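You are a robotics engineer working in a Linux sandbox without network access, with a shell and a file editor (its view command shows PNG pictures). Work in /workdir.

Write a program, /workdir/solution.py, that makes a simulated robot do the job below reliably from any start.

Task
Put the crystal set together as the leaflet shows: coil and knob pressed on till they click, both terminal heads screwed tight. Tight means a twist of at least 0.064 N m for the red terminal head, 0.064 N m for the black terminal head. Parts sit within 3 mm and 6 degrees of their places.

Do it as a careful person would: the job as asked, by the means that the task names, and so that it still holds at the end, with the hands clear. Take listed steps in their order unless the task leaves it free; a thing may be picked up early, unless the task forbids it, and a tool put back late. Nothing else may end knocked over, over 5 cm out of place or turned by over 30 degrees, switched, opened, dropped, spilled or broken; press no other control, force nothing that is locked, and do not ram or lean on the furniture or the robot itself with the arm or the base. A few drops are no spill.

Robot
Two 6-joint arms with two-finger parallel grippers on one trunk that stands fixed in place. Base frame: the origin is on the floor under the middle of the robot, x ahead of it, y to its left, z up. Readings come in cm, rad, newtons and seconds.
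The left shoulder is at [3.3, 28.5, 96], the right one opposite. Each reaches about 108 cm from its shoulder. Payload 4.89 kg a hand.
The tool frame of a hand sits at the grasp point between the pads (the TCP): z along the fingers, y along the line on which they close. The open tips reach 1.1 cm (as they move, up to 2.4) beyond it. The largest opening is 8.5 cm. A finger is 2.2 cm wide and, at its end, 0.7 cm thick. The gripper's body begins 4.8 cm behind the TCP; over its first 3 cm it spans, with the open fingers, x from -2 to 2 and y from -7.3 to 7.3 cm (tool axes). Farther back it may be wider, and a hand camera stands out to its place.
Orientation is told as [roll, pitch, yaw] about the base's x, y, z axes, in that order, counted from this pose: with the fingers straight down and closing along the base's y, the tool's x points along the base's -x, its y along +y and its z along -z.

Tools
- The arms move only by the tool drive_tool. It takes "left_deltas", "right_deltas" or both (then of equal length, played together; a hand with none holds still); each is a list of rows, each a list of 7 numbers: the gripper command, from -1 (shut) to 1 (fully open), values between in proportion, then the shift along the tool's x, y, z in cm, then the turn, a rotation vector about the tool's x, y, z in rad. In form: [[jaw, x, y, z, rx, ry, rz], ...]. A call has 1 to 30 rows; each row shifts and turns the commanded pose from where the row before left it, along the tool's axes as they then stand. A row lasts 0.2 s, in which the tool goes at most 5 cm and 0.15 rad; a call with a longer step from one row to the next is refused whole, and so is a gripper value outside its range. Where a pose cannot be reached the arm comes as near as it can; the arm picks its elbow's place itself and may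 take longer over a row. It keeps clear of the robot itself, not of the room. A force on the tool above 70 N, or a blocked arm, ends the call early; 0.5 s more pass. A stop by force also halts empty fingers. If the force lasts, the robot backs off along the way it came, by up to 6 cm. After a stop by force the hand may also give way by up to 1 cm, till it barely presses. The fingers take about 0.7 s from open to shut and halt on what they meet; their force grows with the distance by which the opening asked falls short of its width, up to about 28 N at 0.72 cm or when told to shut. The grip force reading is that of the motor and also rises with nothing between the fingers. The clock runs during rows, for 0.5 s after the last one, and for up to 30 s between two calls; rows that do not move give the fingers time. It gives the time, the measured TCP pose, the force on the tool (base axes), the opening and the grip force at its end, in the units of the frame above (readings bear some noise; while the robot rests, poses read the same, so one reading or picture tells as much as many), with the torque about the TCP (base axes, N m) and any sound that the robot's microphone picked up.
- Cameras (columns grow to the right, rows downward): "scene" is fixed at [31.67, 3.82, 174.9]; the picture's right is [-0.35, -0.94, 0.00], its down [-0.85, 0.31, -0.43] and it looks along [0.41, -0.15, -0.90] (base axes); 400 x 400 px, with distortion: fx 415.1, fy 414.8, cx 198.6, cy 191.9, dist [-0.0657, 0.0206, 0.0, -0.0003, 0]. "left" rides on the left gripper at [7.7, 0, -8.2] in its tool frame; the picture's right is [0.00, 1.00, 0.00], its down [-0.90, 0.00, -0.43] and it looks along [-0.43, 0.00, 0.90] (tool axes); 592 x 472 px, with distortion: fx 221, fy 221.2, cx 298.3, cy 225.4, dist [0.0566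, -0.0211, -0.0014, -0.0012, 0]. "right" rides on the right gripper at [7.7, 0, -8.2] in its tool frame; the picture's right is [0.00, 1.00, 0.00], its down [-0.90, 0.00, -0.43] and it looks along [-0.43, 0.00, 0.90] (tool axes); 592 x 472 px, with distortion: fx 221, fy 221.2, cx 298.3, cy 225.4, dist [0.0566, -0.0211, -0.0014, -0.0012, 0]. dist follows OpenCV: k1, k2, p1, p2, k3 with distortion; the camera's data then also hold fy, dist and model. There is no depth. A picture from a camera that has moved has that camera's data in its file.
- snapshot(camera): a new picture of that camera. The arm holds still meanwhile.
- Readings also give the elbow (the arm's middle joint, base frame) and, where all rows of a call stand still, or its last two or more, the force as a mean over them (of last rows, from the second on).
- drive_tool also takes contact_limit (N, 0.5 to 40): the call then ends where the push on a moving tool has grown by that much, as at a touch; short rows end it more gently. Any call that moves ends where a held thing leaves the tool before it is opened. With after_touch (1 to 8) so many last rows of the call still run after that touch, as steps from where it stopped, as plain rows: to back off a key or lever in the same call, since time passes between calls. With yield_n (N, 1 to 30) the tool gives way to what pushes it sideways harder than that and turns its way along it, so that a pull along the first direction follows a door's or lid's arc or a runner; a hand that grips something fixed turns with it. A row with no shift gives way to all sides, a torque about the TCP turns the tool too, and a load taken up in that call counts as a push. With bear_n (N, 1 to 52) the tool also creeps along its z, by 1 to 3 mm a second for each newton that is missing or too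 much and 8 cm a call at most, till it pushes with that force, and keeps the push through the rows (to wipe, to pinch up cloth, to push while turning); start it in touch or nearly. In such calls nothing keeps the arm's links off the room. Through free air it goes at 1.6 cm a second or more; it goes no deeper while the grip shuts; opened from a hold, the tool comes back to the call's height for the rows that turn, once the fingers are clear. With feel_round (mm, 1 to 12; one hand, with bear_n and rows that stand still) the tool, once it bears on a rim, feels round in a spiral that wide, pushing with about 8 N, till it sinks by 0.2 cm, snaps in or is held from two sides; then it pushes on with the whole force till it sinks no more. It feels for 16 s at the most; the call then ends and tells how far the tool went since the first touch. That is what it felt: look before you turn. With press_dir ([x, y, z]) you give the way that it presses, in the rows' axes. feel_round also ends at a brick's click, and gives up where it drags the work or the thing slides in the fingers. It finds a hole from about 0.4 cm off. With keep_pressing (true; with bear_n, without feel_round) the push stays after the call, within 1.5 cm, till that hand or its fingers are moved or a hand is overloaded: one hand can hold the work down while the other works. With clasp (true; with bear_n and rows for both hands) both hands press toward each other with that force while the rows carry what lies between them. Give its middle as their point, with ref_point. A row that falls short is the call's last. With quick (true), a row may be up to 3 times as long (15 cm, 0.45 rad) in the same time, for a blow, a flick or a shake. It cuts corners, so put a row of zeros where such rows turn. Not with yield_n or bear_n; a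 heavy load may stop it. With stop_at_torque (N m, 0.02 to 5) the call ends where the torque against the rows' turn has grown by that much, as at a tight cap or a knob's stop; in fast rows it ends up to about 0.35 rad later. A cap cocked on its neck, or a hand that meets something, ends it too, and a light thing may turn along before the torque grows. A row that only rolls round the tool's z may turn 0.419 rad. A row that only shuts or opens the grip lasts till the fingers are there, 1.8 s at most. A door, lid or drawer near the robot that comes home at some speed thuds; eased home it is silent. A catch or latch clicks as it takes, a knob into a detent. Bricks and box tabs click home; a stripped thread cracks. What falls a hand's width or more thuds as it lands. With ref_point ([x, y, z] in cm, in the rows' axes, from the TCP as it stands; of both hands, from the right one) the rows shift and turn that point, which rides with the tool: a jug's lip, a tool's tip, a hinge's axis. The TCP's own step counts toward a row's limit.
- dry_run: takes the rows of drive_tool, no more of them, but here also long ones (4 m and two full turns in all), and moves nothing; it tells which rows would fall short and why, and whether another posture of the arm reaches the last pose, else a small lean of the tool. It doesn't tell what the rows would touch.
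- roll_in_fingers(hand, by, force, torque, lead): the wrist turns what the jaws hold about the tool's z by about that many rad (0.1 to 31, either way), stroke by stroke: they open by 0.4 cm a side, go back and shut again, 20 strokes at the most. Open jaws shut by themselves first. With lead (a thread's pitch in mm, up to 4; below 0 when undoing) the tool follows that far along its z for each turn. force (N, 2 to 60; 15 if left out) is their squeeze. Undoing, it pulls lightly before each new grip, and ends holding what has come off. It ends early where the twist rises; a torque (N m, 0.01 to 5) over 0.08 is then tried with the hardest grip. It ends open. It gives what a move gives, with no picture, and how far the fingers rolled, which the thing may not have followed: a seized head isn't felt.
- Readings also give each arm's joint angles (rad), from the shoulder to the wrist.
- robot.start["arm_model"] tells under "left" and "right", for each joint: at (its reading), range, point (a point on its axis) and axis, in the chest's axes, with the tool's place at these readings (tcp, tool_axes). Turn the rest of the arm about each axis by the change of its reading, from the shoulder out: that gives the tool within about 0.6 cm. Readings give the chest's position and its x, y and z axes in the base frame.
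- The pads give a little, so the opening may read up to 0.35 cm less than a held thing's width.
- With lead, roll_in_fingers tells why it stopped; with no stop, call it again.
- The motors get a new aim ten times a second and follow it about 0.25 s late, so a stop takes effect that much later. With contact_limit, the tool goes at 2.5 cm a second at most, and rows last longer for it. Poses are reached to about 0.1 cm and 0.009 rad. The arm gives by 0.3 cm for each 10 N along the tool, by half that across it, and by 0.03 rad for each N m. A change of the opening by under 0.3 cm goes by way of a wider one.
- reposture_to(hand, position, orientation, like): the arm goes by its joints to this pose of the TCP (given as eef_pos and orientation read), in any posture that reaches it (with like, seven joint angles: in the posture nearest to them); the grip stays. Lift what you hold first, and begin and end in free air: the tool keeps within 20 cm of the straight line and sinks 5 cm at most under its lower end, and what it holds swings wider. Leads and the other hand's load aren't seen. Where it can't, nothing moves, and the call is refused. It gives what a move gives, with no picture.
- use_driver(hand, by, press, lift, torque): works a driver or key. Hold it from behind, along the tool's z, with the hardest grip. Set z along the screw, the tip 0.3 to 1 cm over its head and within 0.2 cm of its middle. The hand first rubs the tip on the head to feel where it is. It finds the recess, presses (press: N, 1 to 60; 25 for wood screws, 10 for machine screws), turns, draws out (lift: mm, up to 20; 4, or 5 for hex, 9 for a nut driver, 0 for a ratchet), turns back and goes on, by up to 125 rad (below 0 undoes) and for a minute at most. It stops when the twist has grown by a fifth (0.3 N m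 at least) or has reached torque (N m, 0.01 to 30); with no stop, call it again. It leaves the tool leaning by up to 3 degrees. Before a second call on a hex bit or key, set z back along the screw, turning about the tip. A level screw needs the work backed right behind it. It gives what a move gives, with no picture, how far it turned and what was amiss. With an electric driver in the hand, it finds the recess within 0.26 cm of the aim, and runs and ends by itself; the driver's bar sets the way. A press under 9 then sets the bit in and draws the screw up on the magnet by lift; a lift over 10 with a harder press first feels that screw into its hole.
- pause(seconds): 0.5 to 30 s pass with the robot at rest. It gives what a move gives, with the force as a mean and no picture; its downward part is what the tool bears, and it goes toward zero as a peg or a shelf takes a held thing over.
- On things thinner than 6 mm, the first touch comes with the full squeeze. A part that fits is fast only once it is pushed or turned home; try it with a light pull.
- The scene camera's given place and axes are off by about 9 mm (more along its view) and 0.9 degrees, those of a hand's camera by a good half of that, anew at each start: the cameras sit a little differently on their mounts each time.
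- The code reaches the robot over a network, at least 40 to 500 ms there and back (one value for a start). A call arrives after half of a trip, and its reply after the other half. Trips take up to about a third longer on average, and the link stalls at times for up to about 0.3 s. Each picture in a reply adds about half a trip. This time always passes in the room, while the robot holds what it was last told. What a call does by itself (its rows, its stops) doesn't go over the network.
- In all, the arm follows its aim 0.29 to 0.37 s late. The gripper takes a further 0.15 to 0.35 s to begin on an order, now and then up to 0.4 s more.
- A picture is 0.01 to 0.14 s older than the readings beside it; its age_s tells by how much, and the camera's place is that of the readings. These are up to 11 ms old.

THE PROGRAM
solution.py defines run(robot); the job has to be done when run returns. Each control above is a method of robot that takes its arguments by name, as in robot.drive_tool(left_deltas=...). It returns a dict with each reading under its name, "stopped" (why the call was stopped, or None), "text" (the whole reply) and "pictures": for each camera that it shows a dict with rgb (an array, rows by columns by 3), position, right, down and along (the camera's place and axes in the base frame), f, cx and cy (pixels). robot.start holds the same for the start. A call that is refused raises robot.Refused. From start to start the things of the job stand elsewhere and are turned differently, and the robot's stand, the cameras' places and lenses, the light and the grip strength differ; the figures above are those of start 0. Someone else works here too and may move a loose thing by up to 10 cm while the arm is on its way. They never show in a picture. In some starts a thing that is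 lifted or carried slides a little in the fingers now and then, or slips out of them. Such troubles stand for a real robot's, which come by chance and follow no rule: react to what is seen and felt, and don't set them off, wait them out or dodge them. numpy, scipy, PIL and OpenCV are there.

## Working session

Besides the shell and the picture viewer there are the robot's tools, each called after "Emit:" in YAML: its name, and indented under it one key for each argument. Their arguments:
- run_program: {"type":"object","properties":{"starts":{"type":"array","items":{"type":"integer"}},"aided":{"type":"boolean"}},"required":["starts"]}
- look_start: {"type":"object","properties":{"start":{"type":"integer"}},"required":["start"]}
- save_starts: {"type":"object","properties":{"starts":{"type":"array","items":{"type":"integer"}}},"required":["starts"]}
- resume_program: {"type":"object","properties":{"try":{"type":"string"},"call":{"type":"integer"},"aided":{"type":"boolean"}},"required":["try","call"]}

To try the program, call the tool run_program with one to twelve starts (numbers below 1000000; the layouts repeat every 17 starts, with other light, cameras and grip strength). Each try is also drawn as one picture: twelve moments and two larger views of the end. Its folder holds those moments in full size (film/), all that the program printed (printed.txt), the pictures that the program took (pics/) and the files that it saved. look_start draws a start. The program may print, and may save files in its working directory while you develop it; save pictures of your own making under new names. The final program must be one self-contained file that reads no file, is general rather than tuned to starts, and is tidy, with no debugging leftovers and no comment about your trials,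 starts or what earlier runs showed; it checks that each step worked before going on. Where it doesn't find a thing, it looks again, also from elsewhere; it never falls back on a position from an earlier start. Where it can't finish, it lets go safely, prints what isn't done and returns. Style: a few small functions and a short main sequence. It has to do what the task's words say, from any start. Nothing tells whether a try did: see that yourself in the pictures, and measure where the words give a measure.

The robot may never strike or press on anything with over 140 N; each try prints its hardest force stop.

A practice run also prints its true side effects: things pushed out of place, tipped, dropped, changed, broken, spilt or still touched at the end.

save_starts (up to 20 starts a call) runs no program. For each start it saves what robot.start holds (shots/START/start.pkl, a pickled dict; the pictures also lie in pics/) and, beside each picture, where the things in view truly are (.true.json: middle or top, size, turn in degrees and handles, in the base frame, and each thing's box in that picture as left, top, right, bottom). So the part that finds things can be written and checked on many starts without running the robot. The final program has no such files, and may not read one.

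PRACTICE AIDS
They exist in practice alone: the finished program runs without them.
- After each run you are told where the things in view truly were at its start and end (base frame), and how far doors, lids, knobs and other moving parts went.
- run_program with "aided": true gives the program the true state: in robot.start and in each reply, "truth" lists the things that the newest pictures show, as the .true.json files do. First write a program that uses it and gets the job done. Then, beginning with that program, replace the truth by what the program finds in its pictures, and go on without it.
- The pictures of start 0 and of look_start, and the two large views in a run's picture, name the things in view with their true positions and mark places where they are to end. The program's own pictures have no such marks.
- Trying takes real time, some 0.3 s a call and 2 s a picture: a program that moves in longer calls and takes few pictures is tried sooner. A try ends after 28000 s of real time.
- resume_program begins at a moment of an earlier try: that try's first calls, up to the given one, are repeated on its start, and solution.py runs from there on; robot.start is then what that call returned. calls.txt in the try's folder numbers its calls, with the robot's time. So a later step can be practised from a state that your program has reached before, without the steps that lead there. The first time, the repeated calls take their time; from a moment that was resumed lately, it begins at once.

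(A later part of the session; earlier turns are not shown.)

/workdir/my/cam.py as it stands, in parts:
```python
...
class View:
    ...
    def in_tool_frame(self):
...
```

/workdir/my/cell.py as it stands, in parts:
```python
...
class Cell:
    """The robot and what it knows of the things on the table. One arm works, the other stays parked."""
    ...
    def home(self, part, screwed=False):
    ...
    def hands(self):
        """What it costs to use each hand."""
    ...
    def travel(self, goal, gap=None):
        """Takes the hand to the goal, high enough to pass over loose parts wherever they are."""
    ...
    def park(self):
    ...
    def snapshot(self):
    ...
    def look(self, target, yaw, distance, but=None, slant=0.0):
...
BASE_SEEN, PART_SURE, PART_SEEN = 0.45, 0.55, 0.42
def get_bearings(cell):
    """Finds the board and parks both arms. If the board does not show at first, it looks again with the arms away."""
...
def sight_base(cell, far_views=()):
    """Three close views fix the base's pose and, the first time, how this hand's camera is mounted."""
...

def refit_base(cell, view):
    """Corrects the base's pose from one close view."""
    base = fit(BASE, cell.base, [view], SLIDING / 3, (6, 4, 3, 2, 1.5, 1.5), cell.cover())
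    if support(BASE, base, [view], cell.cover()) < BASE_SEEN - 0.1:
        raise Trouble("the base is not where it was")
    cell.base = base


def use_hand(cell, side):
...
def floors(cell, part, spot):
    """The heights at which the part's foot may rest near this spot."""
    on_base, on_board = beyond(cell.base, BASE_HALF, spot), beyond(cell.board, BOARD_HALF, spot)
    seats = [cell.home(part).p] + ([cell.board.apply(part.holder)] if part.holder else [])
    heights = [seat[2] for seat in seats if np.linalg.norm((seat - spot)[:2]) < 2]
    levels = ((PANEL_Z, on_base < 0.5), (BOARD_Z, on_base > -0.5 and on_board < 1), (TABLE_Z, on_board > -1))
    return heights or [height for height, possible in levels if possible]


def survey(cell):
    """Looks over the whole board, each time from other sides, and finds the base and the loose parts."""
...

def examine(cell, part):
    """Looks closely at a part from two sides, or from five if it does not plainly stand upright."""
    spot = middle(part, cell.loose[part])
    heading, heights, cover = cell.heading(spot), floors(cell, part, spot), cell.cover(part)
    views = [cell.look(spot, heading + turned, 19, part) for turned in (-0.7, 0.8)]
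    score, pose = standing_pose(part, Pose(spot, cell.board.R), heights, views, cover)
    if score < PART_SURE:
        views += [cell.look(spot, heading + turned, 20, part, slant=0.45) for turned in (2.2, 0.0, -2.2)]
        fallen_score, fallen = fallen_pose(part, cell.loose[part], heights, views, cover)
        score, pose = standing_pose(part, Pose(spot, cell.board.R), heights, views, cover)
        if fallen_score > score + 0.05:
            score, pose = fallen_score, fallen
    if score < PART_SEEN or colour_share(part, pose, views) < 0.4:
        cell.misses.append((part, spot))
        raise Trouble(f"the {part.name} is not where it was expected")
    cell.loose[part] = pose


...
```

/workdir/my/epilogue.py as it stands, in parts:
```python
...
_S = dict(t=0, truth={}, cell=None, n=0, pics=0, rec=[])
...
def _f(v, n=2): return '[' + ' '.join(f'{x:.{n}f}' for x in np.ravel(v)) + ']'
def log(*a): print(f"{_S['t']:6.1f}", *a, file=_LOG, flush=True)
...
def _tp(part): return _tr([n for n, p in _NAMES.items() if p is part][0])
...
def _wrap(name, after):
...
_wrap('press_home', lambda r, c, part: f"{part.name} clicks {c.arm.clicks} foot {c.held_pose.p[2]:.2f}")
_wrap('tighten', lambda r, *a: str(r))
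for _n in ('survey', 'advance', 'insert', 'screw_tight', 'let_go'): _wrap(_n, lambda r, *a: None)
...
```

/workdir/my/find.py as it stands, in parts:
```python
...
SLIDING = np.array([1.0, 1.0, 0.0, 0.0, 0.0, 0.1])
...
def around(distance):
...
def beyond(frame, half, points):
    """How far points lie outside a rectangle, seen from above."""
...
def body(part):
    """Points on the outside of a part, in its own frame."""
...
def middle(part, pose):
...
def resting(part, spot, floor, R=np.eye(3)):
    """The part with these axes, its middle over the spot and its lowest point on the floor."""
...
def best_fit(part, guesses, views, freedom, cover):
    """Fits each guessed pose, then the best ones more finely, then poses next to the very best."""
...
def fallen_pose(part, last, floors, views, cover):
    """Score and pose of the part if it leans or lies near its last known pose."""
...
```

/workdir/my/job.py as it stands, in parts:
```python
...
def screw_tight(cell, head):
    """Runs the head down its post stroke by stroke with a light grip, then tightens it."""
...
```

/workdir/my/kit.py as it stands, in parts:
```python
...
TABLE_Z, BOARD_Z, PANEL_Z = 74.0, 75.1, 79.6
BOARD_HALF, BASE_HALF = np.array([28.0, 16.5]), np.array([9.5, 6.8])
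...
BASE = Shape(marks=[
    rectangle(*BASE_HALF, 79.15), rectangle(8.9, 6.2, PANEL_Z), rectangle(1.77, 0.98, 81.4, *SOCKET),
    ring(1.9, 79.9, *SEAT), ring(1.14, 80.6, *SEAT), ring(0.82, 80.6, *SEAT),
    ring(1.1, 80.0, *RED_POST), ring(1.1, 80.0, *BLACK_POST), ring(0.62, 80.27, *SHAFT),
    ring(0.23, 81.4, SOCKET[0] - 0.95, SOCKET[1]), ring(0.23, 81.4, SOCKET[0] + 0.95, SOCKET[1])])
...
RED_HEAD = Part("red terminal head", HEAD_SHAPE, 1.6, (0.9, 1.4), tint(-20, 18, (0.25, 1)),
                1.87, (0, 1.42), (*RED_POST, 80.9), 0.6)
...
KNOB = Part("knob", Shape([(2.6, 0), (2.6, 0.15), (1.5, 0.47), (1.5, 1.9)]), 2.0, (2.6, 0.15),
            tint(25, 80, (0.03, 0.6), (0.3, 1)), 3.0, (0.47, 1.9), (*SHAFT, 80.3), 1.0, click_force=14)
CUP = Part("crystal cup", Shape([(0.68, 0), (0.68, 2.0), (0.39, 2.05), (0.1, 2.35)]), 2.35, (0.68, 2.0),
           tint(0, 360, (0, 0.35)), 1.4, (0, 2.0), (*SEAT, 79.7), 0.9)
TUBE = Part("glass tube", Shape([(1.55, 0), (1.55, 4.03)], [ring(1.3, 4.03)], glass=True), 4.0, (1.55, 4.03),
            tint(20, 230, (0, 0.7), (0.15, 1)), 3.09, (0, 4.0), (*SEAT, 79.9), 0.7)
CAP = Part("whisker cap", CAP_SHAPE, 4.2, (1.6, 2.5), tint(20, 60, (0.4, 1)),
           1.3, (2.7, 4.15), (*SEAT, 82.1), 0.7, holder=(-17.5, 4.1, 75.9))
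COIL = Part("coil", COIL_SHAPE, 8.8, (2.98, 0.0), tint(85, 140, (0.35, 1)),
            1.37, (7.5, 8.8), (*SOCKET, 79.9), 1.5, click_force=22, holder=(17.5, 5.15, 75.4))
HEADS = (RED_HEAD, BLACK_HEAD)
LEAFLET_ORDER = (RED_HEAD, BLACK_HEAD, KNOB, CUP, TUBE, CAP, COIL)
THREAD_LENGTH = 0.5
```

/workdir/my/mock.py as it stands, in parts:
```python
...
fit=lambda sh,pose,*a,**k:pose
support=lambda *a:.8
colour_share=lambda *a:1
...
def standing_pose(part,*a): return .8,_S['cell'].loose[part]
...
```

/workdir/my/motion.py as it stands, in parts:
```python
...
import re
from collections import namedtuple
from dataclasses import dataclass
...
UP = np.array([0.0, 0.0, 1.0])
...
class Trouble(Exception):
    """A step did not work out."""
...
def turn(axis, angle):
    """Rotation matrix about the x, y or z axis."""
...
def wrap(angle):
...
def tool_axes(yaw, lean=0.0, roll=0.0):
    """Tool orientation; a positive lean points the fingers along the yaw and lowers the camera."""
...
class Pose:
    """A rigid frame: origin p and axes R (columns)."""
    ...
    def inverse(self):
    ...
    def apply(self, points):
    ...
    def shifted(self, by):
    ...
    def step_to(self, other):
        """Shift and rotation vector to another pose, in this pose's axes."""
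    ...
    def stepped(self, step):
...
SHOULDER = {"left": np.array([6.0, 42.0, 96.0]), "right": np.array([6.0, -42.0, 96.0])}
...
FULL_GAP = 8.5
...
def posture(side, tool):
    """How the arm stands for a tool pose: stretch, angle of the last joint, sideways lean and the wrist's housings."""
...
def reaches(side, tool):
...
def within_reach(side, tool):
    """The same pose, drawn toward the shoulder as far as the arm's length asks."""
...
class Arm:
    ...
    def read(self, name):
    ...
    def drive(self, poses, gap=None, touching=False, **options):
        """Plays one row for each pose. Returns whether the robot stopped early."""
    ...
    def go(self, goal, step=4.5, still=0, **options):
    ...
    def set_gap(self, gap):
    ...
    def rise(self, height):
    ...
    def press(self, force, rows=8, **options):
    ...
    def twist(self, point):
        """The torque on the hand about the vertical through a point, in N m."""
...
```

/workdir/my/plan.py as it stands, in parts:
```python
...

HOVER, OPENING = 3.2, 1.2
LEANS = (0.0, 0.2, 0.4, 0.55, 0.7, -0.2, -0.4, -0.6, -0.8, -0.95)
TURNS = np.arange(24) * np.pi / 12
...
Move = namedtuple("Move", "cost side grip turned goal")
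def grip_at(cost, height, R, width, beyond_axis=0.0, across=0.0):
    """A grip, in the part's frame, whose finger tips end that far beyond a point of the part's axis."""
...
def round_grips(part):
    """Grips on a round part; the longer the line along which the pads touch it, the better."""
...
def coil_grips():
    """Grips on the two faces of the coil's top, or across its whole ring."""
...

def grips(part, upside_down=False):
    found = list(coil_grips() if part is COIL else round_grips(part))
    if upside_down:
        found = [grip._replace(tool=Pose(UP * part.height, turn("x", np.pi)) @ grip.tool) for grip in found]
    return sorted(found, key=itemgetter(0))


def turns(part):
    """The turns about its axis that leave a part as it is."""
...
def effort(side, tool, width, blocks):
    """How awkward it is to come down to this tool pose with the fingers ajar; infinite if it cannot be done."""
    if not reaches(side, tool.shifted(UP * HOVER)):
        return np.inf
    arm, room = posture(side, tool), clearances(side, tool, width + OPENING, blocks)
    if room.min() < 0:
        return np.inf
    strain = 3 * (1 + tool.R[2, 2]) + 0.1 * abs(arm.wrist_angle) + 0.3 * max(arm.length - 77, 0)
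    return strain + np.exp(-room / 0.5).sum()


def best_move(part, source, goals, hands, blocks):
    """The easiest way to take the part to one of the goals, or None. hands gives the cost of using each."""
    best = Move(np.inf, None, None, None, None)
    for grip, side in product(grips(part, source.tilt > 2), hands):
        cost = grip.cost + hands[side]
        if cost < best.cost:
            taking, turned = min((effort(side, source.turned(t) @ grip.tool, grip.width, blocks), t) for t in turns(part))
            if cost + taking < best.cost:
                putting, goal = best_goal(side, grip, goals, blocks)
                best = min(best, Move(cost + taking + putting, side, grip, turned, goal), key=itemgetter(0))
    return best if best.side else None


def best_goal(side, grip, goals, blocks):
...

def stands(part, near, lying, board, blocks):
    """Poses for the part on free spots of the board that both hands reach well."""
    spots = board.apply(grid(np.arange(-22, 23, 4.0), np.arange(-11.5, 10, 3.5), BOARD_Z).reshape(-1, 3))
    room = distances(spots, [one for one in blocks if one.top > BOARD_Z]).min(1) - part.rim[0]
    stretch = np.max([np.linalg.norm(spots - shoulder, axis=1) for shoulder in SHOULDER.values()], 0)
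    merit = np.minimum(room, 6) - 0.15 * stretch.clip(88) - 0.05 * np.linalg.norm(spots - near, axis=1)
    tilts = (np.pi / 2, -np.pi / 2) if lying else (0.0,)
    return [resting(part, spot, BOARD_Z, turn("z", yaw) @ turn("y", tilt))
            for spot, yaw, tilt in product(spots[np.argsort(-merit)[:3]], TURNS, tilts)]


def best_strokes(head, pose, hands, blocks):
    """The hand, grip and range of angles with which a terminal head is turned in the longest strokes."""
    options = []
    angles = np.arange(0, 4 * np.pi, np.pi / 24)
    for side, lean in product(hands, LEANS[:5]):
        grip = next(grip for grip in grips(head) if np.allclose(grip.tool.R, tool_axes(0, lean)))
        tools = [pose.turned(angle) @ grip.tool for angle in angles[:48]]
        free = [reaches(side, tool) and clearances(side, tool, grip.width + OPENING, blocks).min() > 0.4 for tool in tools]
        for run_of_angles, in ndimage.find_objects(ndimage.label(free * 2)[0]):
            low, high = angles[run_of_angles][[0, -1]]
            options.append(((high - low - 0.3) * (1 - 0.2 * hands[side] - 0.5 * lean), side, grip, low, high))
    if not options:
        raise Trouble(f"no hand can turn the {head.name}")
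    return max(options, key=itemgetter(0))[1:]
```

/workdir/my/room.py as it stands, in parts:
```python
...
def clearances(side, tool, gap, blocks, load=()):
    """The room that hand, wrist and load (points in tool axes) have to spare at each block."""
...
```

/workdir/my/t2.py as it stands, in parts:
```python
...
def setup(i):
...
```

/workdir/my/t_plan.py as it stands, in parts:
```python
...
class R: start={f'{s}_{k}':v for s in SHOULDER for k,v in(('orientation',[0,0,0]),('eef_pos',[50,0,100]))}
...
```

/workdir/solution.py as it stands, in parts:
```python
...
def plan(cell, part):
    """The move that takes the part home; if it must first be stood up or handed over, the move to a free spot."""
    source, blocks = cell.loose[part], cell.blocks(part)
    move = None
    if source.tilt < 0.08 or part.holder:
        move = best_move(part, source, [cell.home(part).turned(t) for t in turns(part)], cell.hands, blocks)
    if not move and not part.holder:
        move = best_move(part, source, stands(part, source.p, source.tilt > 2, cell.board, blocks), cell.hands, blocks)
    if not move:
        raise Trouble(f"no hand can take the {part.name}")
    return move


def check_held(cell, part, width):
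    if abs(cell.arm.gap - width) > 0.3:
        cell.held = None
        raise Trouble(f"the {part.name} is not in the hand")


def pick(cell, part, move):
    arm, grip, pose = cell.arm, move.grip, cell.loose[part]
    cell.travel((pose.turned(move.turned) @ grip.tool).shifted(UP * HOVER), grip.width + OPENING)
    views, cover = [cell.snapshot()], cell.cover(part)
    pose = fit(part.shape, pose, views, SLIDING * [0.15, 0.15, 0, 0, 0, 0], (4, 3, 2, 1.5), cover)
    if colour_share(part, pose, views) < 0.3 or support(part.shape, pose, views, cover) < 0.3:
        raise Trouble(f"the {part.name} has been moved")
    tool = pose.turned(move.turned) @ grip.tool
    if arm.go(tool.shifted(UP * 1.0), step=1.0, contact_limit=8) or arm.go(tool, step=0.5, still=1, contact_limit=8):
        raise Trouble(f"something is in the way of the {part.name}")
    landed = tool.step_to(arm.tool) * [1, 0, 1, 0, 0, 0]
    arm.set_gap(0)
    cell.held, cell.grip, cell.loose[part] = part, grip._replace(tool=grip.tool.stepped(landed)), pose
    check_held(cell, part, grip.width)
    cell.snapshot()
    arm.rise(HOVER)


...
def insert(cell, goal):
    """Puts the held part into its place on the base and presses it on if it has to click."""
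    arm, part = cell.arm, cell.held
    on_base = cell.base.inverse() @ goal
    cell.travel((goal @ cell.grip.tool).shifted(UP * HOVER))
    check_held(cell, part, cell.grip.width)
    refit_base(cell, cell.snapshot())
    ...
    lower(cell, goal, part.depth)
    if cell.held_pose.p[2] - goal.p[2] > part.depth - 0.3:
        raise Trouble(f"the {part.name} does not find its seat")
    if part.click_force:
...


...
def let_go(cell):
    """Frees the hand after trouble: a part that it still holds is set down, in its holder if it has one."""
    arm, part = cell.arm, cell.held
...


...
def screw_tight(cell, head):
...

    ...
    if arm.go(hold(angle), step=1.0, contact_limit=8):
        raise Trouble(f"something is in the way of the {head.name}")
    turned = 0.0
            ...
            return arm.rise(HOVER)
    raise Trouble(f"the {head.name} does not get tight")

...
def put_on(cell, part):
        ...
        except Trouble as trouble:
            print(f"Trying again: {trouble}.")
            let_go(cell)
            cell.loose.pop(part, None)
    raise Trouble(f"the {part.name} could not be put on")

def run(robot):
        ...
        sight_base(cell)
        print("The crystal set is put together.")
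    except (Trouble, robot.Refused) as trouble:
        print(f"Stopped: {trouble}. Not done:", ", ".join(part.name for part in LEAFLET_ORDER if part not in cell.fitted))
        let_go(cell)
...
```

View /workdir/my/v.png

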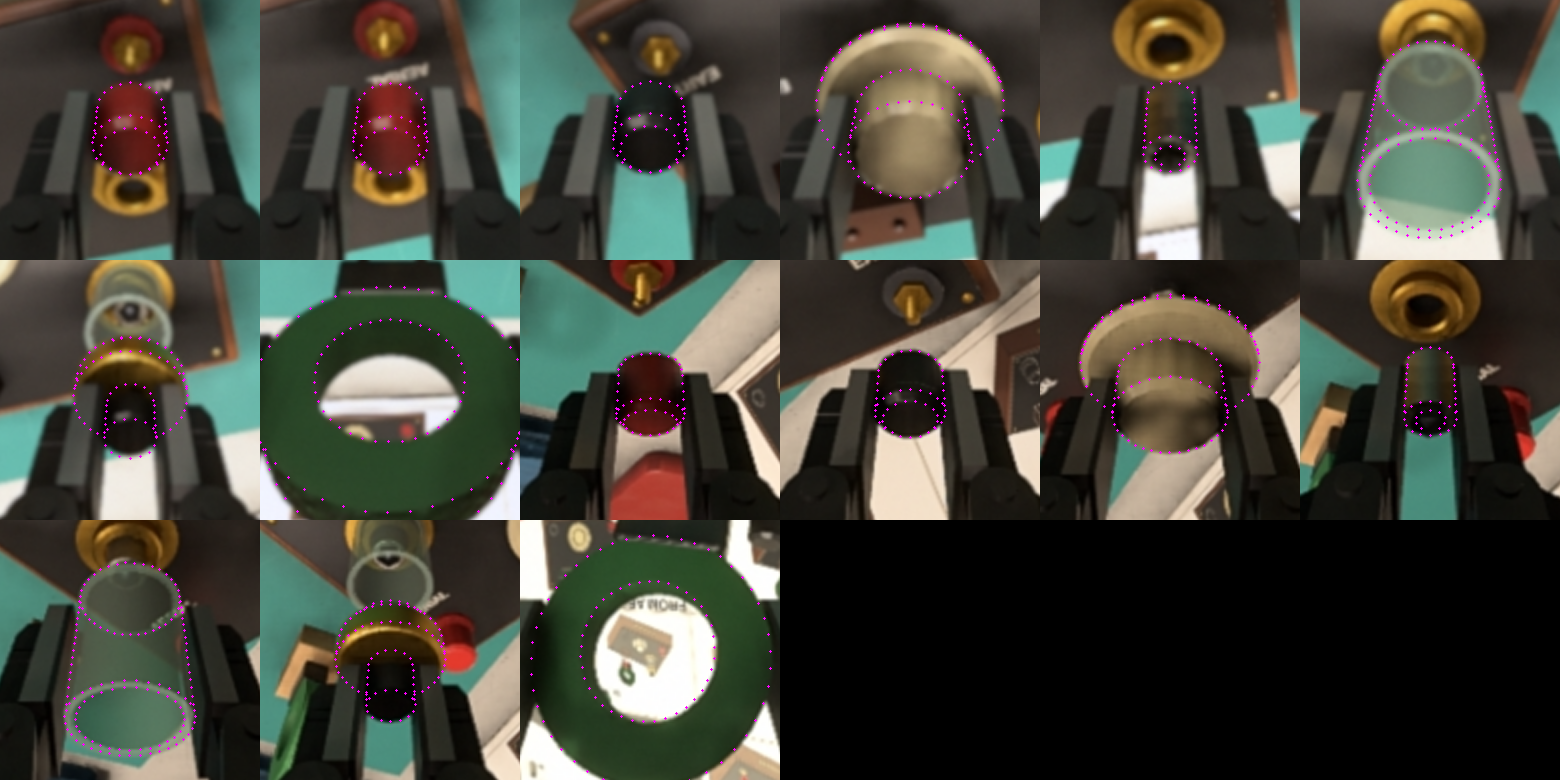

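```bash
cd /workdir; for r in 017_start8 017_start5 017_start12; do my/lg $r | grep ">> standing_pose\|>> fallen_pose\|>> colour" | awk '{ if ($3=="colour_share") printf "c%s\n", $4; else printf "%s %s %s z%s | ", substr($3,1,1), $4, $5, $(NF-4) }' | grep "|" | tr '\n' ';' | cut -c1-1500; echo; done;  my/lg 017_start5 | grep "tighten" | sed -e 's/.*\(T \[[^]]*\]\).*F.*/\1/' -e 's/.* F \(\[[^]]*\]\) T \(\[[^]]*\]\) gap \([0-9.]*\).*/\1\2\3/' | tr '\n' ' ' | cut -c1-2500; my/lg 017_start5 | grep -c "screw_tight.*STOP"
```

```text
s 0.63 red z75.10 | c1.00;s 0.49 red z80.90 | f 0.51 red z80.89 | s 0.49 red z80.90 | c1.00;s 0.51 red z80.90 | f 0.52 red z80.87 | s 0.51 red z80.90 | c1.00;s 0.49 red z80.40 | f 0.54 red z80.41 | s 0.54 red z80.40 | c1.00;s 0.61 black z74.00 | c1.00;s 0.49 black z80.90 | f 0.51 black z80.89 | s 0.51 black z80.90 | c1.00;s 0.43 black z80.40 | f 0.51 black z80.42 | s 0.50 black z80.40 | c1.00;s 0.65 knob z75.10 | c1.00;s 0.65 knob z80.30 | c1.00;s 0.73 crystal z75.10 | c1.00;s 0.62 crystal z79.70 | c1.00;s 0.60 glass z75.10 | c1.00;s 0.51 glass z79.90 | f 0.50 glass z79.88 | s 0.50 glass z79.90 | c1.00;s 0.59 whisker z75.90 | c0.91;s 0.49 whisker z82.10 | f 0.52 whisker z82.21 | s 0.50 whisker z82.10 | c0.89;s 0.74 coil z75.40 | c1.00;s 0.65 coil z79.90 | c1.00;

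s 0.75 red z75.10 | c1.00;s 0.65 red z80.90 | c1.00;s 0.65 red z80.40 | c1.00;s 0.39 black z74.00 | f 0.70 black z74.91 | s 0.36 black z74.00 | c0.93;s 0.79 black z75.10 | c1.00;s 0.67 black z80.90 | c1.00;s 0.69 black z80.40 | c1.00;s 0.75 knob z75.10 | c1.00;s 0.72 knob z80.30 | c1.00;s 0.77 crystal z75.10 | c1.00;s 0.64 crystal z79.70 | c0.83;s 0.67 glass z75.10 | c1.00;s 0.63 glass z79.90 | c1.00;s 0.71 whisker z75.90 | c0.98;s 0.63 whisker z82.10 | c0.86;s 0.74 coil z75.40 | c1.00;s 0.72 coil z79.90 | c1.00;

s 0.84 red z75.63 | c1.00;s 0.39 red z75.10 | f 0.73 red z76.01 | s 0.36 red z75.10 | c1.00;s 0.36 red z75.10 | f 0.71 red z76.01 | s 0.36 red z75.10 | c1.00;s 0.34 red z75.10 | f 0.73 red z76.01 | s 0.38 red z75.10 | c1.00;s 0.38 red z75.10 | f 0.73 red z76.01 | s 0.36 red z75.10 | c1.00;s 0.36 red z75.10 | f 0.72 red z76.01 | s 0.36 red z75.10 | c1.00;s 0.37 red z75.10 | f 0.73 red z76.01 | s 0.35 red z75.10 | c1.00;s 0.36 red z75.10 | f 0.74 red z76.01 | s 0.36 red z75.10 | c1.00;s 0.35 red z75.10 | f 0.73 red z76.01 | s 0.37 red z75.10 | c1.00;s 0.36 red z75.10 | f 0.73 red z76.01 | s 0.36 red z75.10 | c1.00;s 0.39 red z75.10 | f 0.73 red z76.01 | s 0.36 red z75.10 | c1.00;s 0.37 red z75.10 | f 0.72 red z76.01 | s 0.35 red z75.10 | c1.00;

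[-0.4 0.3 -0.2][0.04 -0.03 0.10]1.9 [-0.6 -3.1 0.8][0.04 -0.01 0.15]1.9 [0.0 -3.1 0.6][0.04 -0.05 0.07]1.9 [-0.1 -3.6 0.0][0.05 -0.05 0.06]1.9 [-0.2 -2.6 -0.5][-0.02 0.00 0.18]1.9 [0.2 -2.6 0.1][-0.04 -0.02 0.04]1.9 [-0.3 -2.4 0.2][-0.08 0.00 0.06]1.9 [1.1 -2.9 0.5][-0.07 -0.01 0.21]1.9 [1.1 -3.0 0.4][-0.05 0.00 0.09]1.9 [2.1 -4.6 -0.4][0.07 -0.08 0.11]1.9  420.6 >> tighten (np.float64(5.976185307179587), True) [0.2 0.2 0.0][-0.01 0.04 -0.08]1.85 [-0.2 -0.1 -0.4][-0.09 0.02 0.08]1.85 [0.8 -0.1 0.0][-0.03 0.01 0.03]1.85 [0.8 0.2 -2.2][0.03 0.00 0.06]1.85 [0.4 0.3 -0.1][-0.01 0.01 0.07]1.85 [0.1 -0.3 -0.5][-0.02 0.02 0.12]1.85 [0.2 0.4 0.4][-0.01 -0.01 0.21]1.86 [-0.2 -0.2 0.0][-0.01 0.02 0.08]1.86 [0.0 0.9 -0.6][0.02 0.01 0.09]1.86  657.4 >> tighten (np.float64(4.881185307179587), True) 
2
```

```bash
cd /workdir/my; python3 - <<'EOF'
import re
def sub(f,a,b):
    s=open(f).read(); assert s.count(a)==1,(f,a,s.count(a)); open(f,'w').write(s.replace(a,b))

# ---- plan.py
sub('plan.py','''def grips(part, upside_down=False):
    found = list(coil_grips() if part is COIL else round_grips(part))
    if upside_down:
        found = [grip._replace(tool=Pose(UP * part.height, turn("x", np.pi)) @ grip.tool) for grip in found]
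    return sorted(found, key=itemgetter(0))
''','''def grips(part):
    """Grips from the side of the part's top, the best first."""
    return sorted(coil_grips() if part is COIL else round_grips(part), key=itemgetter(0))


def laying_grips(part):
    """Grips from the side or from the foot, with which a part can only be laid down."""
    flip = Pose(UP * part.height, turn("x", np.pi))
    crosswise = [grip_at(2.0, np.mean(part.band), tool_axes(0, lean), part.width, beyond_axis=0.3 * part.width)
                 for lean in (np.pi / 2, 1.2, -1.2, 1.9)]
    return crosswise + [grip._replace(tool=flip @ grip.tool) for grip in grips(part)]
''')
sub('plan.py','''    """How awkward it is to come down to this tool pose with the fingers ajar; infinite if it cannot be done."""
    if not reaches(side, tool.shifted(UP * HOVER)):
        return np.inf
    arm, room = posture(side, tool), clearances(side, tool, width + OPENING, blocks)
    if room.min() < 0:
        return np.inf
''','''    """How awkward it is to come down to this tool pose and work the fingers there; infinite if it cannot be done."""
    if not reaches(side, tool.shifted(UP * HOVER)):
        return np.inf
    arm, room = posture(side, tool), clearances(side, tool, width + OPENING, blocks)
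    if room.min() < 0 or clearances(side, tool, width, blocks).min() < 0:
        return np.inf
''')
sub('plan.py','''def best_move(part, source, goals, hands, blocks):
    """The easiest way to take the part to one of the goals, or None. hands gives the cost of using each."""
    best = Move(np.inf, None, None, None, None)
    for grip, side in product(grips(part, source.tilt > 2), hands):
''','''def best_move(part, source, goals, ways, hands, blocks):
    """The easiest move to one of the goals with one of the ways to grip, or None. hands gives the cost of each."""
    best = Move(np.inf, None, None, None, None)
    for grip, side in product(ways if goals else (), hands):
''')
sub('plan.py','''def stands(part, near, lying, board, blocks):
    """Poses for the part on free spots of the board that both hands reach well."""
''','''def free_spots(part, near, board, blocks):
    """Three free spots of the board that both hands reach well."""
''')
sub('plan.py','''    tilts = (np.pi / 2, -np.pi / 2) if lying else (0.0,)
    return [resting(part, spot, BOARD_Z, turn("z", yaw) @ turn("y", tilt))
            for spot, yaw, tilt in product(spots[np.argsort(-merit)[:3]], TURNS, tilts)]
''','''    return spots[np.argsort(-merit)[:3]]


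def standing_goals(part, spots):
    return [resting(part, spot, BOARD_Z, turn("z", yaw)) for spot, yaw in product(spots, TURNS)]


def lying_goals(part, spots, blocks):
    """Lying poses from which a hand can take the part by its top, to stand it up."""
    low_grips = [grip for grip in grips(part) if grip.tool.tilt < np.pi - 0.6]
    poses = [resting(part, spot, BOARD_Z, turn("z", yaw) @ turn("y", np.pi / 2)) for spot, yaw in product(spots, TURNS)]
    poses = [pose for pose in poses if any(effort(side, pose.turned(t) @ grip.tool, grip.width, blocks) < 6
                                           for grip, side, t in product(low_grips, SHOULDER, (0, np.pi)))]
    return poses + [pose.turned(np.pi) for pose in poses]
''')

# ---- cell.py
sub('cell.py','''def refit_base(cell, view):
    """Corrects the base's pose from one close view."""
    base = fit(BASE, cell.base, [view], SLIDING / 3, (6, 4, 3, 2, 1.5, 1.5), cell.cover())
    if support(BASE, base, [view], cell.cover()) < BASE_SEEN - 0.1:
''','''def refit_base(cell, views):
    """Corrects the base's pose from close views."""
    base = fit(BASE, cell.base, views, SLIDING / 3, (6, 4, 3, 2, 1.5, 1.5), cell.cover())
    if support(BASE, base, views, cell.cover()) < BASE_SEEN - 0.1:
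''')
s=open('cell.py').read(); s=s[:s.index('def examine(')]+'''def at_home(cell, part, pose):
    return np.linalg.norm(middle(part, pose) - middle(part, cell.home(part))) < 0.3 and pose.tilt < 0.1


def examine(cell, part):
    """Looks closely at a part from two sides, or from five if it does not plainly stand upright."""
    spot = middle(part, cell.loose[part])
    heading = cell.heading(spot)
    views = [cell.look(spot, heading + turned, 19, part) for turned in (-0.7, 0.8)]
    if beyond(cell.base, BASE_HALF, spot) < 0:
        refit_base(cell, views)
    heights, cover = floors(cell, part, spot), cell.cover(part)
    score, pose = standing_pose(part, Pose(spot, cell.board.R), heights, views, cover)
    if score < (PART_SEEN if at_home(cell, part, pose) else PART_SURE):
        views += [cell.look(spot, heading + turned, 20, part, slant=0.45) for turned in (2.2, 0.0, -2.2)]
        fallen_score, fallen = fallen_pose(part, cell.loose[part], heights, views, cover)
        score, pose = standing_pose(part, Pose(spot, cell.board.R), heights, views, cover)
        if fallen_score > score + 0.05:
            score, pose = fallen_score, fallen
    if score + 0.08 * at_home(cell, part, pose) < PART_SEEN or colour_share(part, pose, views) < 0.4:
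        cell.misses.append((part, spot))
        raise Trouble(f"the {part.name} is not where it was expected")
    cell.loose[part] = pose
'''
open('cell.py','w').write(s)
EOF
cat > job.py <<'EOF'


# ---------------------------------------------------------------- handling parts

IN_HAND = np.array([0.4, 0.02, 0.4, 0.01, 0.15, 0.01])


def plan(cell, part):
    """The move that takes the part home, or else one that stands it on a free spot, or else one that lays it there."""
    source, blocks = cell.loose[part], cell.blocks(part)
    spots = free_spots(part, source.p, cell.board, blocks)
    homes = [cell.home(part).turned(t) for t in turns(part)] if source.tilt < 0.08 or part.holder else []
    move = best_move(part, source, homes, grips(part), cell.hands, blocks)
    if not move and not part.holder:
        move = best_move(part, source, standing_goals(part, spots), grips(part), cell.hands, blocks)
    if not move and source.tilt > 1 and part is not COIL:
        move = best_move(part, source, lying_goals(part, spots, blocks), laying_grips(part), cell.hands, blocks)
    if not move:
        raise Trouble(f"no hand can take the {part.name}")
    return move


def check_held(cell, part, width):
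    if abs(cell.arm.gap - width) > 0.3:
        cell.held = None
        raise Trouble(f"the {part.name} is not in the hand")


def pick(cell, part, move):
    arm, grip, pose = cell.arm, move.grip, cell.loose[part]
    cell.travel((pose.turned(move.turned) @ grip.tool).shifted(UP * HOVER), grip.width + OPENING)
    views, cover = [cell.snapshot()], cell.cover(part)
    pose = fit(part.shape, pose, views, SLIDING * [0.15, 0.15, 0, 0, 0, 0], (4, 3, 2, 1.5), cover)
    if colour_share(part, pose, views) < 0.3 or support(part.shape, pose, views, cover) < 0.3:
        raise Trouble(f"the {part.name} has been moved")
    tool = pose.turned(move.turned) @ grip.tool
    if arm.go(tool.shifted(UP * 1.0), step=1.0, contact_limit=8) or arm.go(tool, step=0.5, still=1, contact_limit=8):
        raise Trouble(f"something is in the way of the {part.name}")
    landed = tool.step_to(arm.tool) * [1, 0, 1, 0, 0, 0]
    arm.set_gap(0)
    cell.held, cell.grip, cell.loose[part] = part, grip._replace(tool=grip.tool.stepped(landed)), pose
    check_held(cell, part, grip.width)
    arm.rise(HOVER)


def notice_slide(cell, view):
    """Corrects the grip if the view shows that the part has slid in the fingers."""
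    part, expected, views = cell.held, cell.grip.tool.inverse(), [view.in_tool_frame()]
    guesses = [expected.shifted(shift @ turn("x", np.pi / 2)) for shift in around(0.5)]
    score, seen = best_fit(part, guesses, views, IN_HAND, ())
    slide = np.linalg.norm(seen.apply(body(part)) - expected.apply(body(part)), axis=1).mean()
    unmoved = fit(part.shape, expected, views, IN_HAND / 4, (2, 1.5))
    if slide > 0.25 and score > support(part.shape, unmoved, views) + 0.05:
        cell.grip = cell.grip._replace(tool=seen.inverse())


def carry(cell, goal):
    """Brings the held part over its goal and looks how it sits in the fingers. Returns that view."""
    cell.travel((goal @ cell.grip.tool).shifted(UP * HOVER))
    check_held(cell, cell.held, cell.grip.width)
    view = cell.snapshot()
    notice_slide(cell, view)
    return view


def lower(cell, goal, depth=0.0):
    """Lowers the held part; if it stops on the rim of a hole, it feels round. Returns how far it is left too high."""
    arm, tool = cell.arm, goal @ cell.grip.tool
    above = tool.shifted(UP * (depth + 0.4))
    if not arm.go(above, step=1.0, still=1, contact_limit=8):
        arm.go(above, still=1)
        arm.go(tool, step=0.15, still=1, touching=True, contact_limit=6)
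    if depth and arm.tool.p[2] - tool.p[2] > 0.1:
        arm.press(5)
    if depth and arm.tool.p[2] - tool.p[2] > depth - 0.35:
        arm.press(8, rows=2, feel_round=3)
    return arm.tool.p[2] - tool.p[2]


def release(cell, pose):
    part = cell.held
    cell.arm.set_gap(cell.grip.width + OPENING)
    cell.held, cell.loose[part] = None, pose
    cell.arm.rise(HOVER)


def set_down(cell, goal):
    carry(cell, goal)
    lower(cell, goal, cell.held.depth if cell.held.holder and goal.tilt < 0.1 else 0.0)
    release(cell, goal)


def insert(cell, goal):
    """Puts the held part into its place on the base and presses it on if it has to click."""
    arm, part = cell.arm, cell.held
    on_base = cell.base.inverse() @ goal
    refit_base(cell, [carry(cell, goal)])
    goal, arm.clicks = cell.base @ on_base, 0
    if lower(cell, goal, part.depth) > part.depth - 0.3 and not arm.clicks:
        raise Trouble(f"the {part.name} does not find its seat")
    check_held(cell, part, cell.grip.width)
    if part.click_force:
        press_home(cell, part)
    release(cell, goal)


def press_home(cell, part):
    for force in part.click_force * np.array([1.0, 1.3]):
        cell.arm.press(force, rows=10)
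        if cell.arm.clicks:
            cell.fast.add(part)
            break
    cell.arm.press(2)


def let_go(cell):
    """Frees the hand after trouble: a part that it still holds is set down, in its holder if it has one."""
    arm, part = cell.arm, cell.held
    if not part or abs(arm.gap - cell.grip.width) > 0.3:
        cell.held = None
        arm.set_gap(max(arm.gap_asked, min(arm.gap + OPENING, FULL_GAP)))
        return arm.rise(HOVER)
    arm.rise(HOVER)
    blocks = cell.blocks()
    spots = free_spots(part, arm.tool.p, cell.board, blocks)
    if part.holder:
        goals = [cell.loose[part].turned(t) for t in turns(part)]
    else:
        goals = standing_goals(part, spots) if cell.grip.tool.tilt > 2.1 else lying_goals(part, spots, blocks)
    set_down(cell, best_goal(arm.side, cell.grip, goals, blocks)[1])


# ---------------------------------------------------------------- the terminal heads

TIGHT = 0.11
SLOW_STEP, SLOW_TURN = 0.05, 0.7


def angles_between(start, end, step):
    return np.linspace(start, end, math.ceil(abs(end - start) / step) + 1)


def stroke(cell, head, hold, start, end, step):
    """Turns the head with a light grip, as far as it runs freely. Returns whether the twist rose."""
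    cell.arm.set_gap(head.width - 0.32)
    check_held(cell, head, head.width)
    return cell.arm.drive([hold(a) for a in angles_between(start, end, step)], touching=True, stop_at_torque=0.07)


def tighten(cell, head, hold, start):
    """Turns the head in small steps with a firm grip. Returns whether the twist measured has become enough."""
    arm, twists = cell.arm, [0.0]
    arm.set_gap(head.width - 0.7)
    for angle in angles_between(start, start - SLOW_TURN, SLOW_STEP)[1:]:
        arm.drive([hold(angle)], touching=True)
        twists.append(arm.twist(cell.home(head).p))
        if np.mean(twists[-2:]) > TIGHT:
            return True
    return False


def screw_tight(cell, head):
    """Runs the head down its post stroke by stroke, then tightens it."""
    side, grip, low, high = best_strokes(head, Pose(cell.home(head, screwed=True).p), cell.hands, cell.blocks(head))
    use_hand(cell, side)
    arm, angle, step = cell.arm, (low + high) / 2, 0.39 if grip.tool.R[2, 2] < -0.999 else 0.14

    def hold(at):
        return Pose(cell.home(head, screwed=True).p).turned(at) @ grip.tool

    cell.travel(within_reach(side, hold(angle).shifted(UP * HOVER)), grip.width + OPENING)
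    refit_base(cell, [cell.snapshot()])
    if arm.go(hold(angle), step=1.0, contact_limit=8):
        raise Trouble(f"something is in the way of the {head.name}")
    turned, resists = 0.0, False
    while turned < 60 and head not in cell.fast:
        arm.drive([hold(a) for a in angles_between(angle, high, step)])
        arm.go(hold(high))
        if resists and tighten(cell, head, hold, high):
            cell.fast.add(head)
        else:
            resists = stroke(cell, head, hold, high - SLOW_TURN * resists, low, step) or turned > 40
        angle = (low + high) / 2 + wrap((arm.tool @ grip.tool.inverse()).yaw - (low + high) / 2)
        turned += max(high - angle, 1.0)
        arm.set_gap(grip.width + OPENING)
    arm.rise(HOVER)
    if head not in cell.fast:
        raise Trouble(f"the {head.name} does not get tight")
    cell.loose[head] = cell.home(head)


# ---------------------------------------------------------------- the job

def advance(cell, part):
    """Looks at a part and takes the next step for it. Returns whether it is seen to be done."""
    if part not in cell.loose:
        survey(cell)
    use_hand(cell, plan(cell, part).side)
    examine(cell, part)
    placed = at_home(cell, part, cell.loose[part])
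    if placed and part in HEADS and part not in cell.fast:
        screw_tight(cell, part)
    elif placed and (part in cell.fast or not part.click_force):
        return True
    else:
        move = plan(cell, part)
        use_hand(cell, move.side)
        pick(cell, part, move)
        (insert if np.isclose(move.goal.p[2], part.home[2]) else set_down)(cell, move.goal)
    return False


def put_on(cell, part):
    troubled = False
    for _ in range(12):
        try:
            if troubled:
                let_go(cell)
                cell.loose.pop(part, None)
                troubled = False
            if advance(cell, part):
                cell.fitted.append(part)
                del cell.loose[part]
                return
        except Trouble as trouble:
            print(f"Trying again: {trouble}.")
            troubled = True
    raise Trouble(f"the {part.name} could not be put on")


def run(robot):
    cell = Cell(robot)
    try:
        get_bearings(cell)
        for part in LEAFLET_ORDER:
            put_on(cell, part)
        sight_base(cell)
        print("The crystal set is put together.")
    except (Trouble, robot.Refused) as trouble:
        print(f"Stopped: {trouble}. Not done:", ", ".join(part.name for part in LEAFLET_ORDER if part not in cell.fitted))
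        with suppress(Trouble, robot.Refused):
            let_go(cell)
    with suppress(Trouble, robot.Refused):
        cell.park()
EOF
sed -i 's/^from collections import namedtuple/from collections import namedtuple\nfrom contextlib import suppress/' motion.py
python3 - <<'EOF'
def sub(f,a,b):
    s=open(f).read(); assert s.count(a)==1,(f,a,s.count(a)); open(f,'w').write(s.replace(a,b))
sub('/workdir/my/epilogue.py',"_wrap('tighten',","""_wrap('best_fit', lambda r, part, *a: f"{part.name} {r[0]:.2f} d {_f(middle(part, r[1]) - middle(part, _S['cell'].grip.tool.inverse()))} rot {_f(_S['cell'].grip.tool.inverse().step_to(r[1])[3:])}" if sys._getframe(2).f_code.co_name == 'notice_slide' else None)
_ns = notice_slide
def notice_slide(c, v):
    g = c.grip; _ns(c, v)
    if g is not c.grip: log('!! SLIDE', c.held.name, _f(g.tool.step_to(c.grip.tool)), 'now', _f(middle(c.held, c.held_pose)), _tp(c.held))
_wrap('tighten',""")
sub('/workdir/my/plan.py','(high - low - 0.3) *','(high - low - 0.3) *')
EOF
cat t_plan.py; sed -i 's/if .stop_at_torque. in k:/if "stop_at_torque" in k:/' mock.py; ./build.sh dev; cd ..; for i in 46 39 34; do python3 my/mock.py $i; done
```

```text
import sys,time; sys.path.insert(0,'my'); import data
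for f in 'motion cam edges kit find room plan cell job'.split(): exec(open(f'my/{f}.py').read())
N={'red terminal head': RED_HEAD, 'black terminal head': BLACK_HEAD, 'cream skirted knob': KNOB, 'crystal cup': CUP,'glass tube': TUBE, 'whisker cap': CAP, 'green ring coil': COIL}
class R: start={f'{s}_{k}':v for s in SHOULDER for k,v in(('orientation',[0,0,0]),('eef_pos',[50,0,100]))}
for i in sorted(data.dirs()):
    d=data.loadc(i,View,Pose); c=Cell(R); c.board=d['board']; c.base=d['base']['right']
    for n,p in N.items():
        t=d['truth'][n]; c.loose[p]=Pose([*t['centre'][:2],t['foot_top_z'][0]],turn('z',math.radians(t['yaw'])))
    out=[]; t0=time.time()
    for p in LEAFLET_ORDER:
        s=''
        for k in range(3):
            try: m=plan(c,p)
            except Trouble as e: s+='FAIL'; break
            c.arm=c.arms[m.side]; a=tool_angles(m.grip.tool.R)
            s+=f"{m.side[0]}{a[1]:.1f}{'R%.1f'%a[2] if m.grip.width>5 else ''}({m.cost:.1f})"
            c.loose[p]=m.goal
            if abs(m.goal.p[2]-p.home[2])<.01: break
            s+='>'
        if p in HEADS:
            try:
                side,g,lo,hi=best_strokes(p,Pose(c.home(p,True).p),c.hands,c.blocks(p)); c.arm=c.arms[side]; s+=f" S{side[0]}{tool_angles(g.tool.R)[1]:.1f}/{hi-lo:.1f}"
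            except Trouble: s+=' NOSCREW'
        c.fitted.append(p); del c.loose[p]; out.append(s)
    print(i,i%17,' | '.join(out),f'{time.time()-t0:.0f}s',flush=True)
1372 ../solution.py
The crystal set is put together.
time 509.9999999999891 calls 299 cpu 35
The crystal set is put together.
time 685.8000000000109 calls 389 cpu 33
The crystal set is put together.
time 478.99999999998965 calls 273 cpu 34
```

```bash
cd /workdir/my; python3 - <<'EOF'
def sub(f,a,b):
    s=open(f).read(); assert s.count(a)==1,(f,a,s.count(a)); open(f,'w').write(s.replace(a,b))
sub('job.py','''    turned, resists = 0.0, False
    while turned < 60 and head not in cell.fast:
        arm.drive([hold(a) for a in angles_between(angle, high, step)])
        arm.go(hold(high))
        if resists and tighten(cell, head, hold, high):
            cell.fast.add(head)
        else:
            resists = stroke(cell, head, hold, high - SLOW_TURN * resists, low, step) or turned > 40
        angle = (low + high) / 2 + wrap((arm.tool @ grip.tool.inverse()).yaw - (low + high) / 2)
        turned += max(high - angle, 1.0)
        arm.set_gap(grip.width + OPENING)
    arm.rise(HOVER)
    if head not in cell.fast:
        raise Trouble(f"the {head.name} does not get tight")
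    cell.loose[head] = cell.home(head)
''','''    free_strokes, resists = math.ceil(THREAD_TURN / (high - low)), False
    for count in range(1, free_strokes + 8):
        arm.drive([hold(a) for a in angles_between(angle, high, step)])
        arm.go(hold(high))
        if resists and tighten(cell, head, hold, high):
            cell.fast.add(head)
            arm.set_gap(grip.width + OPENING)
            return arm.rise(HOVER)
        resists = stroke(cell, head, hold, high - SLOW_TURN * resists, low, step) or count >= free_strokes
        angle = (low + high) / 2 + wrap((arm.tool @ grip.tool.inverse()).yaw - (low + high) / 2)
        arm.set_gap(grip.width + OPENING)
    raise Trouble(f"the {head.name} does not get tight")
''')
sub('job.py','''TIGHT = 0.11
SLOW_STEP, SLOW_TURN = 0.05, 0.7
''','''TIGHT = 0.11    # N m; the 0.064 asked for, with a margin for the noise of the readings
''')
sub('job.py','angles_between(start, start - SLOW_TURN, SLOW_STEP)','angles_between(start, start - SLOW_TURN, 0.05)')
sub('kit.py','THREAD_LENGTH = 0.5','THREAD_LENGTH, THREAD_TURN = 0.5, 42.0')
sub('plan.py','HOVER, OPENING = 3.2, 1.2','HOVER, OPENING, SLOW_TURN = 3.2, 1.2, 0.7')
sub('plan.py','''            options.append(((high - low - 0.3) * (1 - 0.2 * hands[side] - 0.5 * lean), side, grip, low, high))
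''','''            if high - low > SLOW_TURN:
                options.append(((high - low - 0.3) * (1 - 0.2 * hands[side] - 0.5 * lean), side, grip, low, high))
''')
sub('cell.py','''    return np.linalg.norm(middle(part, pose) - middle(part, cell.home(part))) < 0.3 and pose.tilt < 0.1
''','''    """Whether this pose is the part's place; a part that was felt to be fast need only be seen near it."""
    x, y, z = middle(part, pose) - middle(part, cell.home(part))
    off = math.hypot(x, y, max(z, 0))
    return off < 1.0 if part in cell.fast else off < 0.3 and pose.tilt < 0.1
''')
sub('cell.py','''    seats = [cell.home(part).p] + ([cell.board.apply(part.holder)] if part.holder else [])
    heights = [seat[2] for seat in seats if np.linalg.norm((seat - spot)[:2]) < 2]
''','''    seats = [cell.home(part).p, cell.home(part, screwed=True).p] + ([cell.board.apply(part.holder)] if part.holder else [])
    heights = sorted({seat[2] for seat in seats if np.linalg.norm((seat - spot)[:2]) < 2})
''')
EOF
./build.sh dev; cd ..; python3 my/mock.py 46; python3 my/t_plan.py
cat > my/t7.py <<'EOF'
exec(open('my/t2.py').read().split("if __name__")[0])
for i in (46,39,35,44):
    d,c=setup(i)
    for part in (RED_HEAD,CUP,TUBE,CAP,COIL,KNOB):
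        keep=c.loose[part]; out=[]; t0=time.time()
        spot=free_spots(part,c.board.p,c.board,c.blocks(part))[0]
        for R_ in ([turn('x',np.pi)] if part is RED_HEAD else [])+[turn('z',y)@turn('x',1.0 if part is KNOB else np.pi/2) for y in np.arange(4)*np.pi/2+.3]:
            c.loose[part]=resting(part,spot,BOARD_Z,R_); s=''
            for k in range(4):
                try: m=plan(c,part)
                except Trouble: s+='FAIL'; break
                s+=f"{m.side[0]}{m.cost:.0f}"+('H' if abs(m.goal.p[2]-part.home[2])<.01 else 'S' if m.goal.tilt<.1 else 'L'); c.loose[part]=m.goal
                if s[-1]=='H': break
            out.append(s)
        c.loose[part]=keep; print(i,part.name,out,f'{time.time()-t0:.0f}s',flush=True)
EOF
python3 my/t7.py
```

```text
1372 ../solution.py
The crystal set is put together.
time 510.39999999998906 calls 299 cpu 41
34 0 r0.0(3.4) Sr0.0/5.6 | r0.2(5.0) Sl0.0/5.8 | r0.2(4.2) | r0.0(4.4) | r0.0(1.7) | r0.0(2.7) | r0.4(1.0) 6s
35 1 l0.4(5.5) Sl0.4/2.2 | l0.0(3.5) Sl0.0/4.6 | l0.2(3.2) | l0.2(5.2) | l0.2(1.7) | l0.2(3.0) | l-0.6(1.9) 7s
36 2 r0.2(4.4) Sr0.0/5.6 | r0.2(4.8) Sr0.0/5.6 | r0.0(2.8) | r0.0(4.4) | r0.2(1.6) | r0.0(2.7) | r0.2(0.5) 8s
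37 3 r0.2(3.8) Sr0.0/5.6 | r0.0(3.6) Sr0.0/5.6 | r0.0(2.8) | r0.2(5.8) | r0.2(1.9) | r0.2(3.5) | r0.4R0.0(1.0) 9s
38 4 r0.2(4.0) Sr0.2/2.7 | FAIL Sr0.4/2.5 | r0.2(3.2) | r0.0(4.6) | r0.0(1.5) | r0.0(2.6) | r0.2(0.4) 9s
39 5 l0.4(5.9) Sl0.6/1.8 | l0.4(7.1) Sl0.0/4.6 | l0.2(3.2) | l0.2(5.2) | l0.2(1.8) | l0.2(3.5) | r0.7R-0.2(3.1) 8s
40 6 l0.0(4.7) Sl0.0/5.6 | l0.0(3.5) Sl0.0/5.6 | l0.2(3.6) | l0.2(5.6) | l0.0(1.6) | l0.0(2.7) | l0.6(1.2) 7s
41 7 r0.2(3.8) Sr0.0/5.6 | l0.4(5.6) Sl0.6/2.0 | l0.2(3.2) | l0.0(4.6) | l0.0(1.7) | l0.0(2.7) | l-0.8(3.5) 4s
42 8 r0.0(3.5) Sr0.0/5.6 | r0.0(3.4) Sr0.0/5.8 | r0.0(2.9) | r0.0(4.9) | r0.0(1.5) | r0.0(2.7) | r0.2R0.0(1.0) 5s
43 9 r0.0(3.4) Sr0.0/5.8 | r0.4(5.0) Sl0.0/5.6 | l0.2(3.5) | l0.2(5.8) | l0.0(1.5) | l0.0(2.6) | r0.4(1.7) 5s
44 10 r0.0(3.4) Sr0.0/5.6 | r-0.2(3.8) Sr0.0/5.8 | r-0.4(4.5) | r0.0(4.4) | r-0.2(1.7) | r0.0(2.6) | r0.0(0.2) 4s
45 11 r0.2(3.8) Sl0.0/5.8 | l0.0(3.5) Sl0.0/5.8 | r0.4(5.4) | r0.2(4.9) | r0.2(1.6) | r0.2(3.0) | r0.4(0.6) 5s
46 12 r0.0(3.4) Sr0.0/5.6 | r0.2(4.1) Sr0.0/5.6 | r0.0(2.9) | r0.2(5.3) | r0.2(1.7) | r0.0(2.7) | r0.2R0.0(0.6) 6s
47 13 r0.2(4.1) Sl0.0/5.8 | l-0.2(4.3) Sl0.4/2.4 | l0.2(3.2) | l0.0(4.4) | l0.0(1.5) | l0.0(2.7) | l0.4(0.7) 8s
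48 14 r0.4(5.5) Sl0.6/2.0 | l0.2(4.1) Sl0.2/1.8 | r0.6(5.9) | r0.2(5.5) | r0.4(2.2) | r0.4(3.6) | r0.6R0.0(1.8) 9s
49 15 r0.7(7.0) Sl0.0/5.6 | l0.0(3.4) Sl0.0/5.6 | l-0.2(4.0) | l0.0(4.8) | l0.2(1.8) | l0.2(3.0) | l0.4(0.6) 7s
50 16 r0.0(3.5) Sr0.0/5.6 | r0.4(4.5) Sr0.0/5.6 | r0.0(2.9) | r0.0(4.4) | r0.2(1.7) | r0.0(2.6) | r0.4(0.7) 6s
46 red terminal head ['r9Lr10Sr3H', 'r10Sr3H', 'r3Lr12Sr3H', 'r10Sr3H', 'r10Sr3H'] 10s
46 crystal cup ['r7Sr4H', 'r3Lr9Sr4H', 'r8Sr4H', 'r7Sr4H'] 24s
46 glass tube ['r4Sr1H', 'l6Sr1H', 'r6Sr1H', 'r4Sr1H'] 22s
46 whisker cap ['r6H', 'r9H', 'r2Ll7H', 'r6H'] 4s
46 coil ['FAIL', 'FAIL', 'FAIL', 'FAIL'] 1s
46 knob ['r4Sr3H', 'r4Sr3H', 'r4Sr3H', 'r4Sr3H'] 5s
39 red terminal head ['r10Ll11Sl6H', 'r10Sl6H', 'r3Ll11Sl6H', 'r3Ll11Sl6H', 'r3Ll11Sl6H'] 21s
39 crystal cup ['r7Sr6H', 'l9Sr6H', 'r3Ll9Sr6H', 'r4Ll9Sr6H'] 22s
39 glass tube ['r4Sr2H', 'l6Sr2H', 'r4Sr2H', 'r4Sr2H'] 20s
39 whisker cap ['r6H', 'l8H', 'r2Ll8H', 'r7H'] 3s
39 coil ['FAIL', 'FAIL', 'FAIL', 'FAIL'] 1s
39 knob ['r4Sl4H', 'l6Sl4H', 'r4Sl4H', 'r4Sl4H'] 7s
35 red terminal head ['r9Lr9Sl5H', 'r10Sl5H', 'r3Lr10Sl5H', 'r3Lr10Sl5H', 'r10Sl5H'] 15s
35 crystal cup ['r7Sl6H', 'r3Ll9Sl6H', 'r3Ll9Sl6H', 'r8Sl6H'] 18s
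35 glass tube ['r4Sr2H', 'l6Sr2H', 'r4Sr2H', 'r4Sr2H'] 25s
35 whisker cap ['r6H', 'r2Ll7H', 'r6H', 'r6H'] 2s
35 coil ['FAIL', 'FAIL', 'FAIL', 'FAIL'] 0s
35 knob ['r4Sl4H', 'r5Sl4H', 'r4Sl4H', 'r4Sl4H'] 6s
44 red terminal head ['r10Lr11Sr4H', 'r11Sr3H', 'r3Lr11Sr3H', 'r10Sr3H', 'l11Sr3H'] 12s
44 crystal cup ['r8Sr5H', 'r3Lr10Sr5H', 'r8Sr5H', 'l8Sr4H'] 18s
44 glass tube ['r4Sr2H', 'r6Sr1H', 'r4Sr2H', 'l5Sr1H'] 15s
44 whisker cap ['r6H', 'r7H', 'r6H', 'l7H'] 3s
44 coil ['FAIL', 'FAIL', 'FAIL', 'FAIL'] 1s
44 knob ['r4Sr3H', 'r4Sr3H', 'r4Sr3H', 'l5Sr3H'] 4s
```

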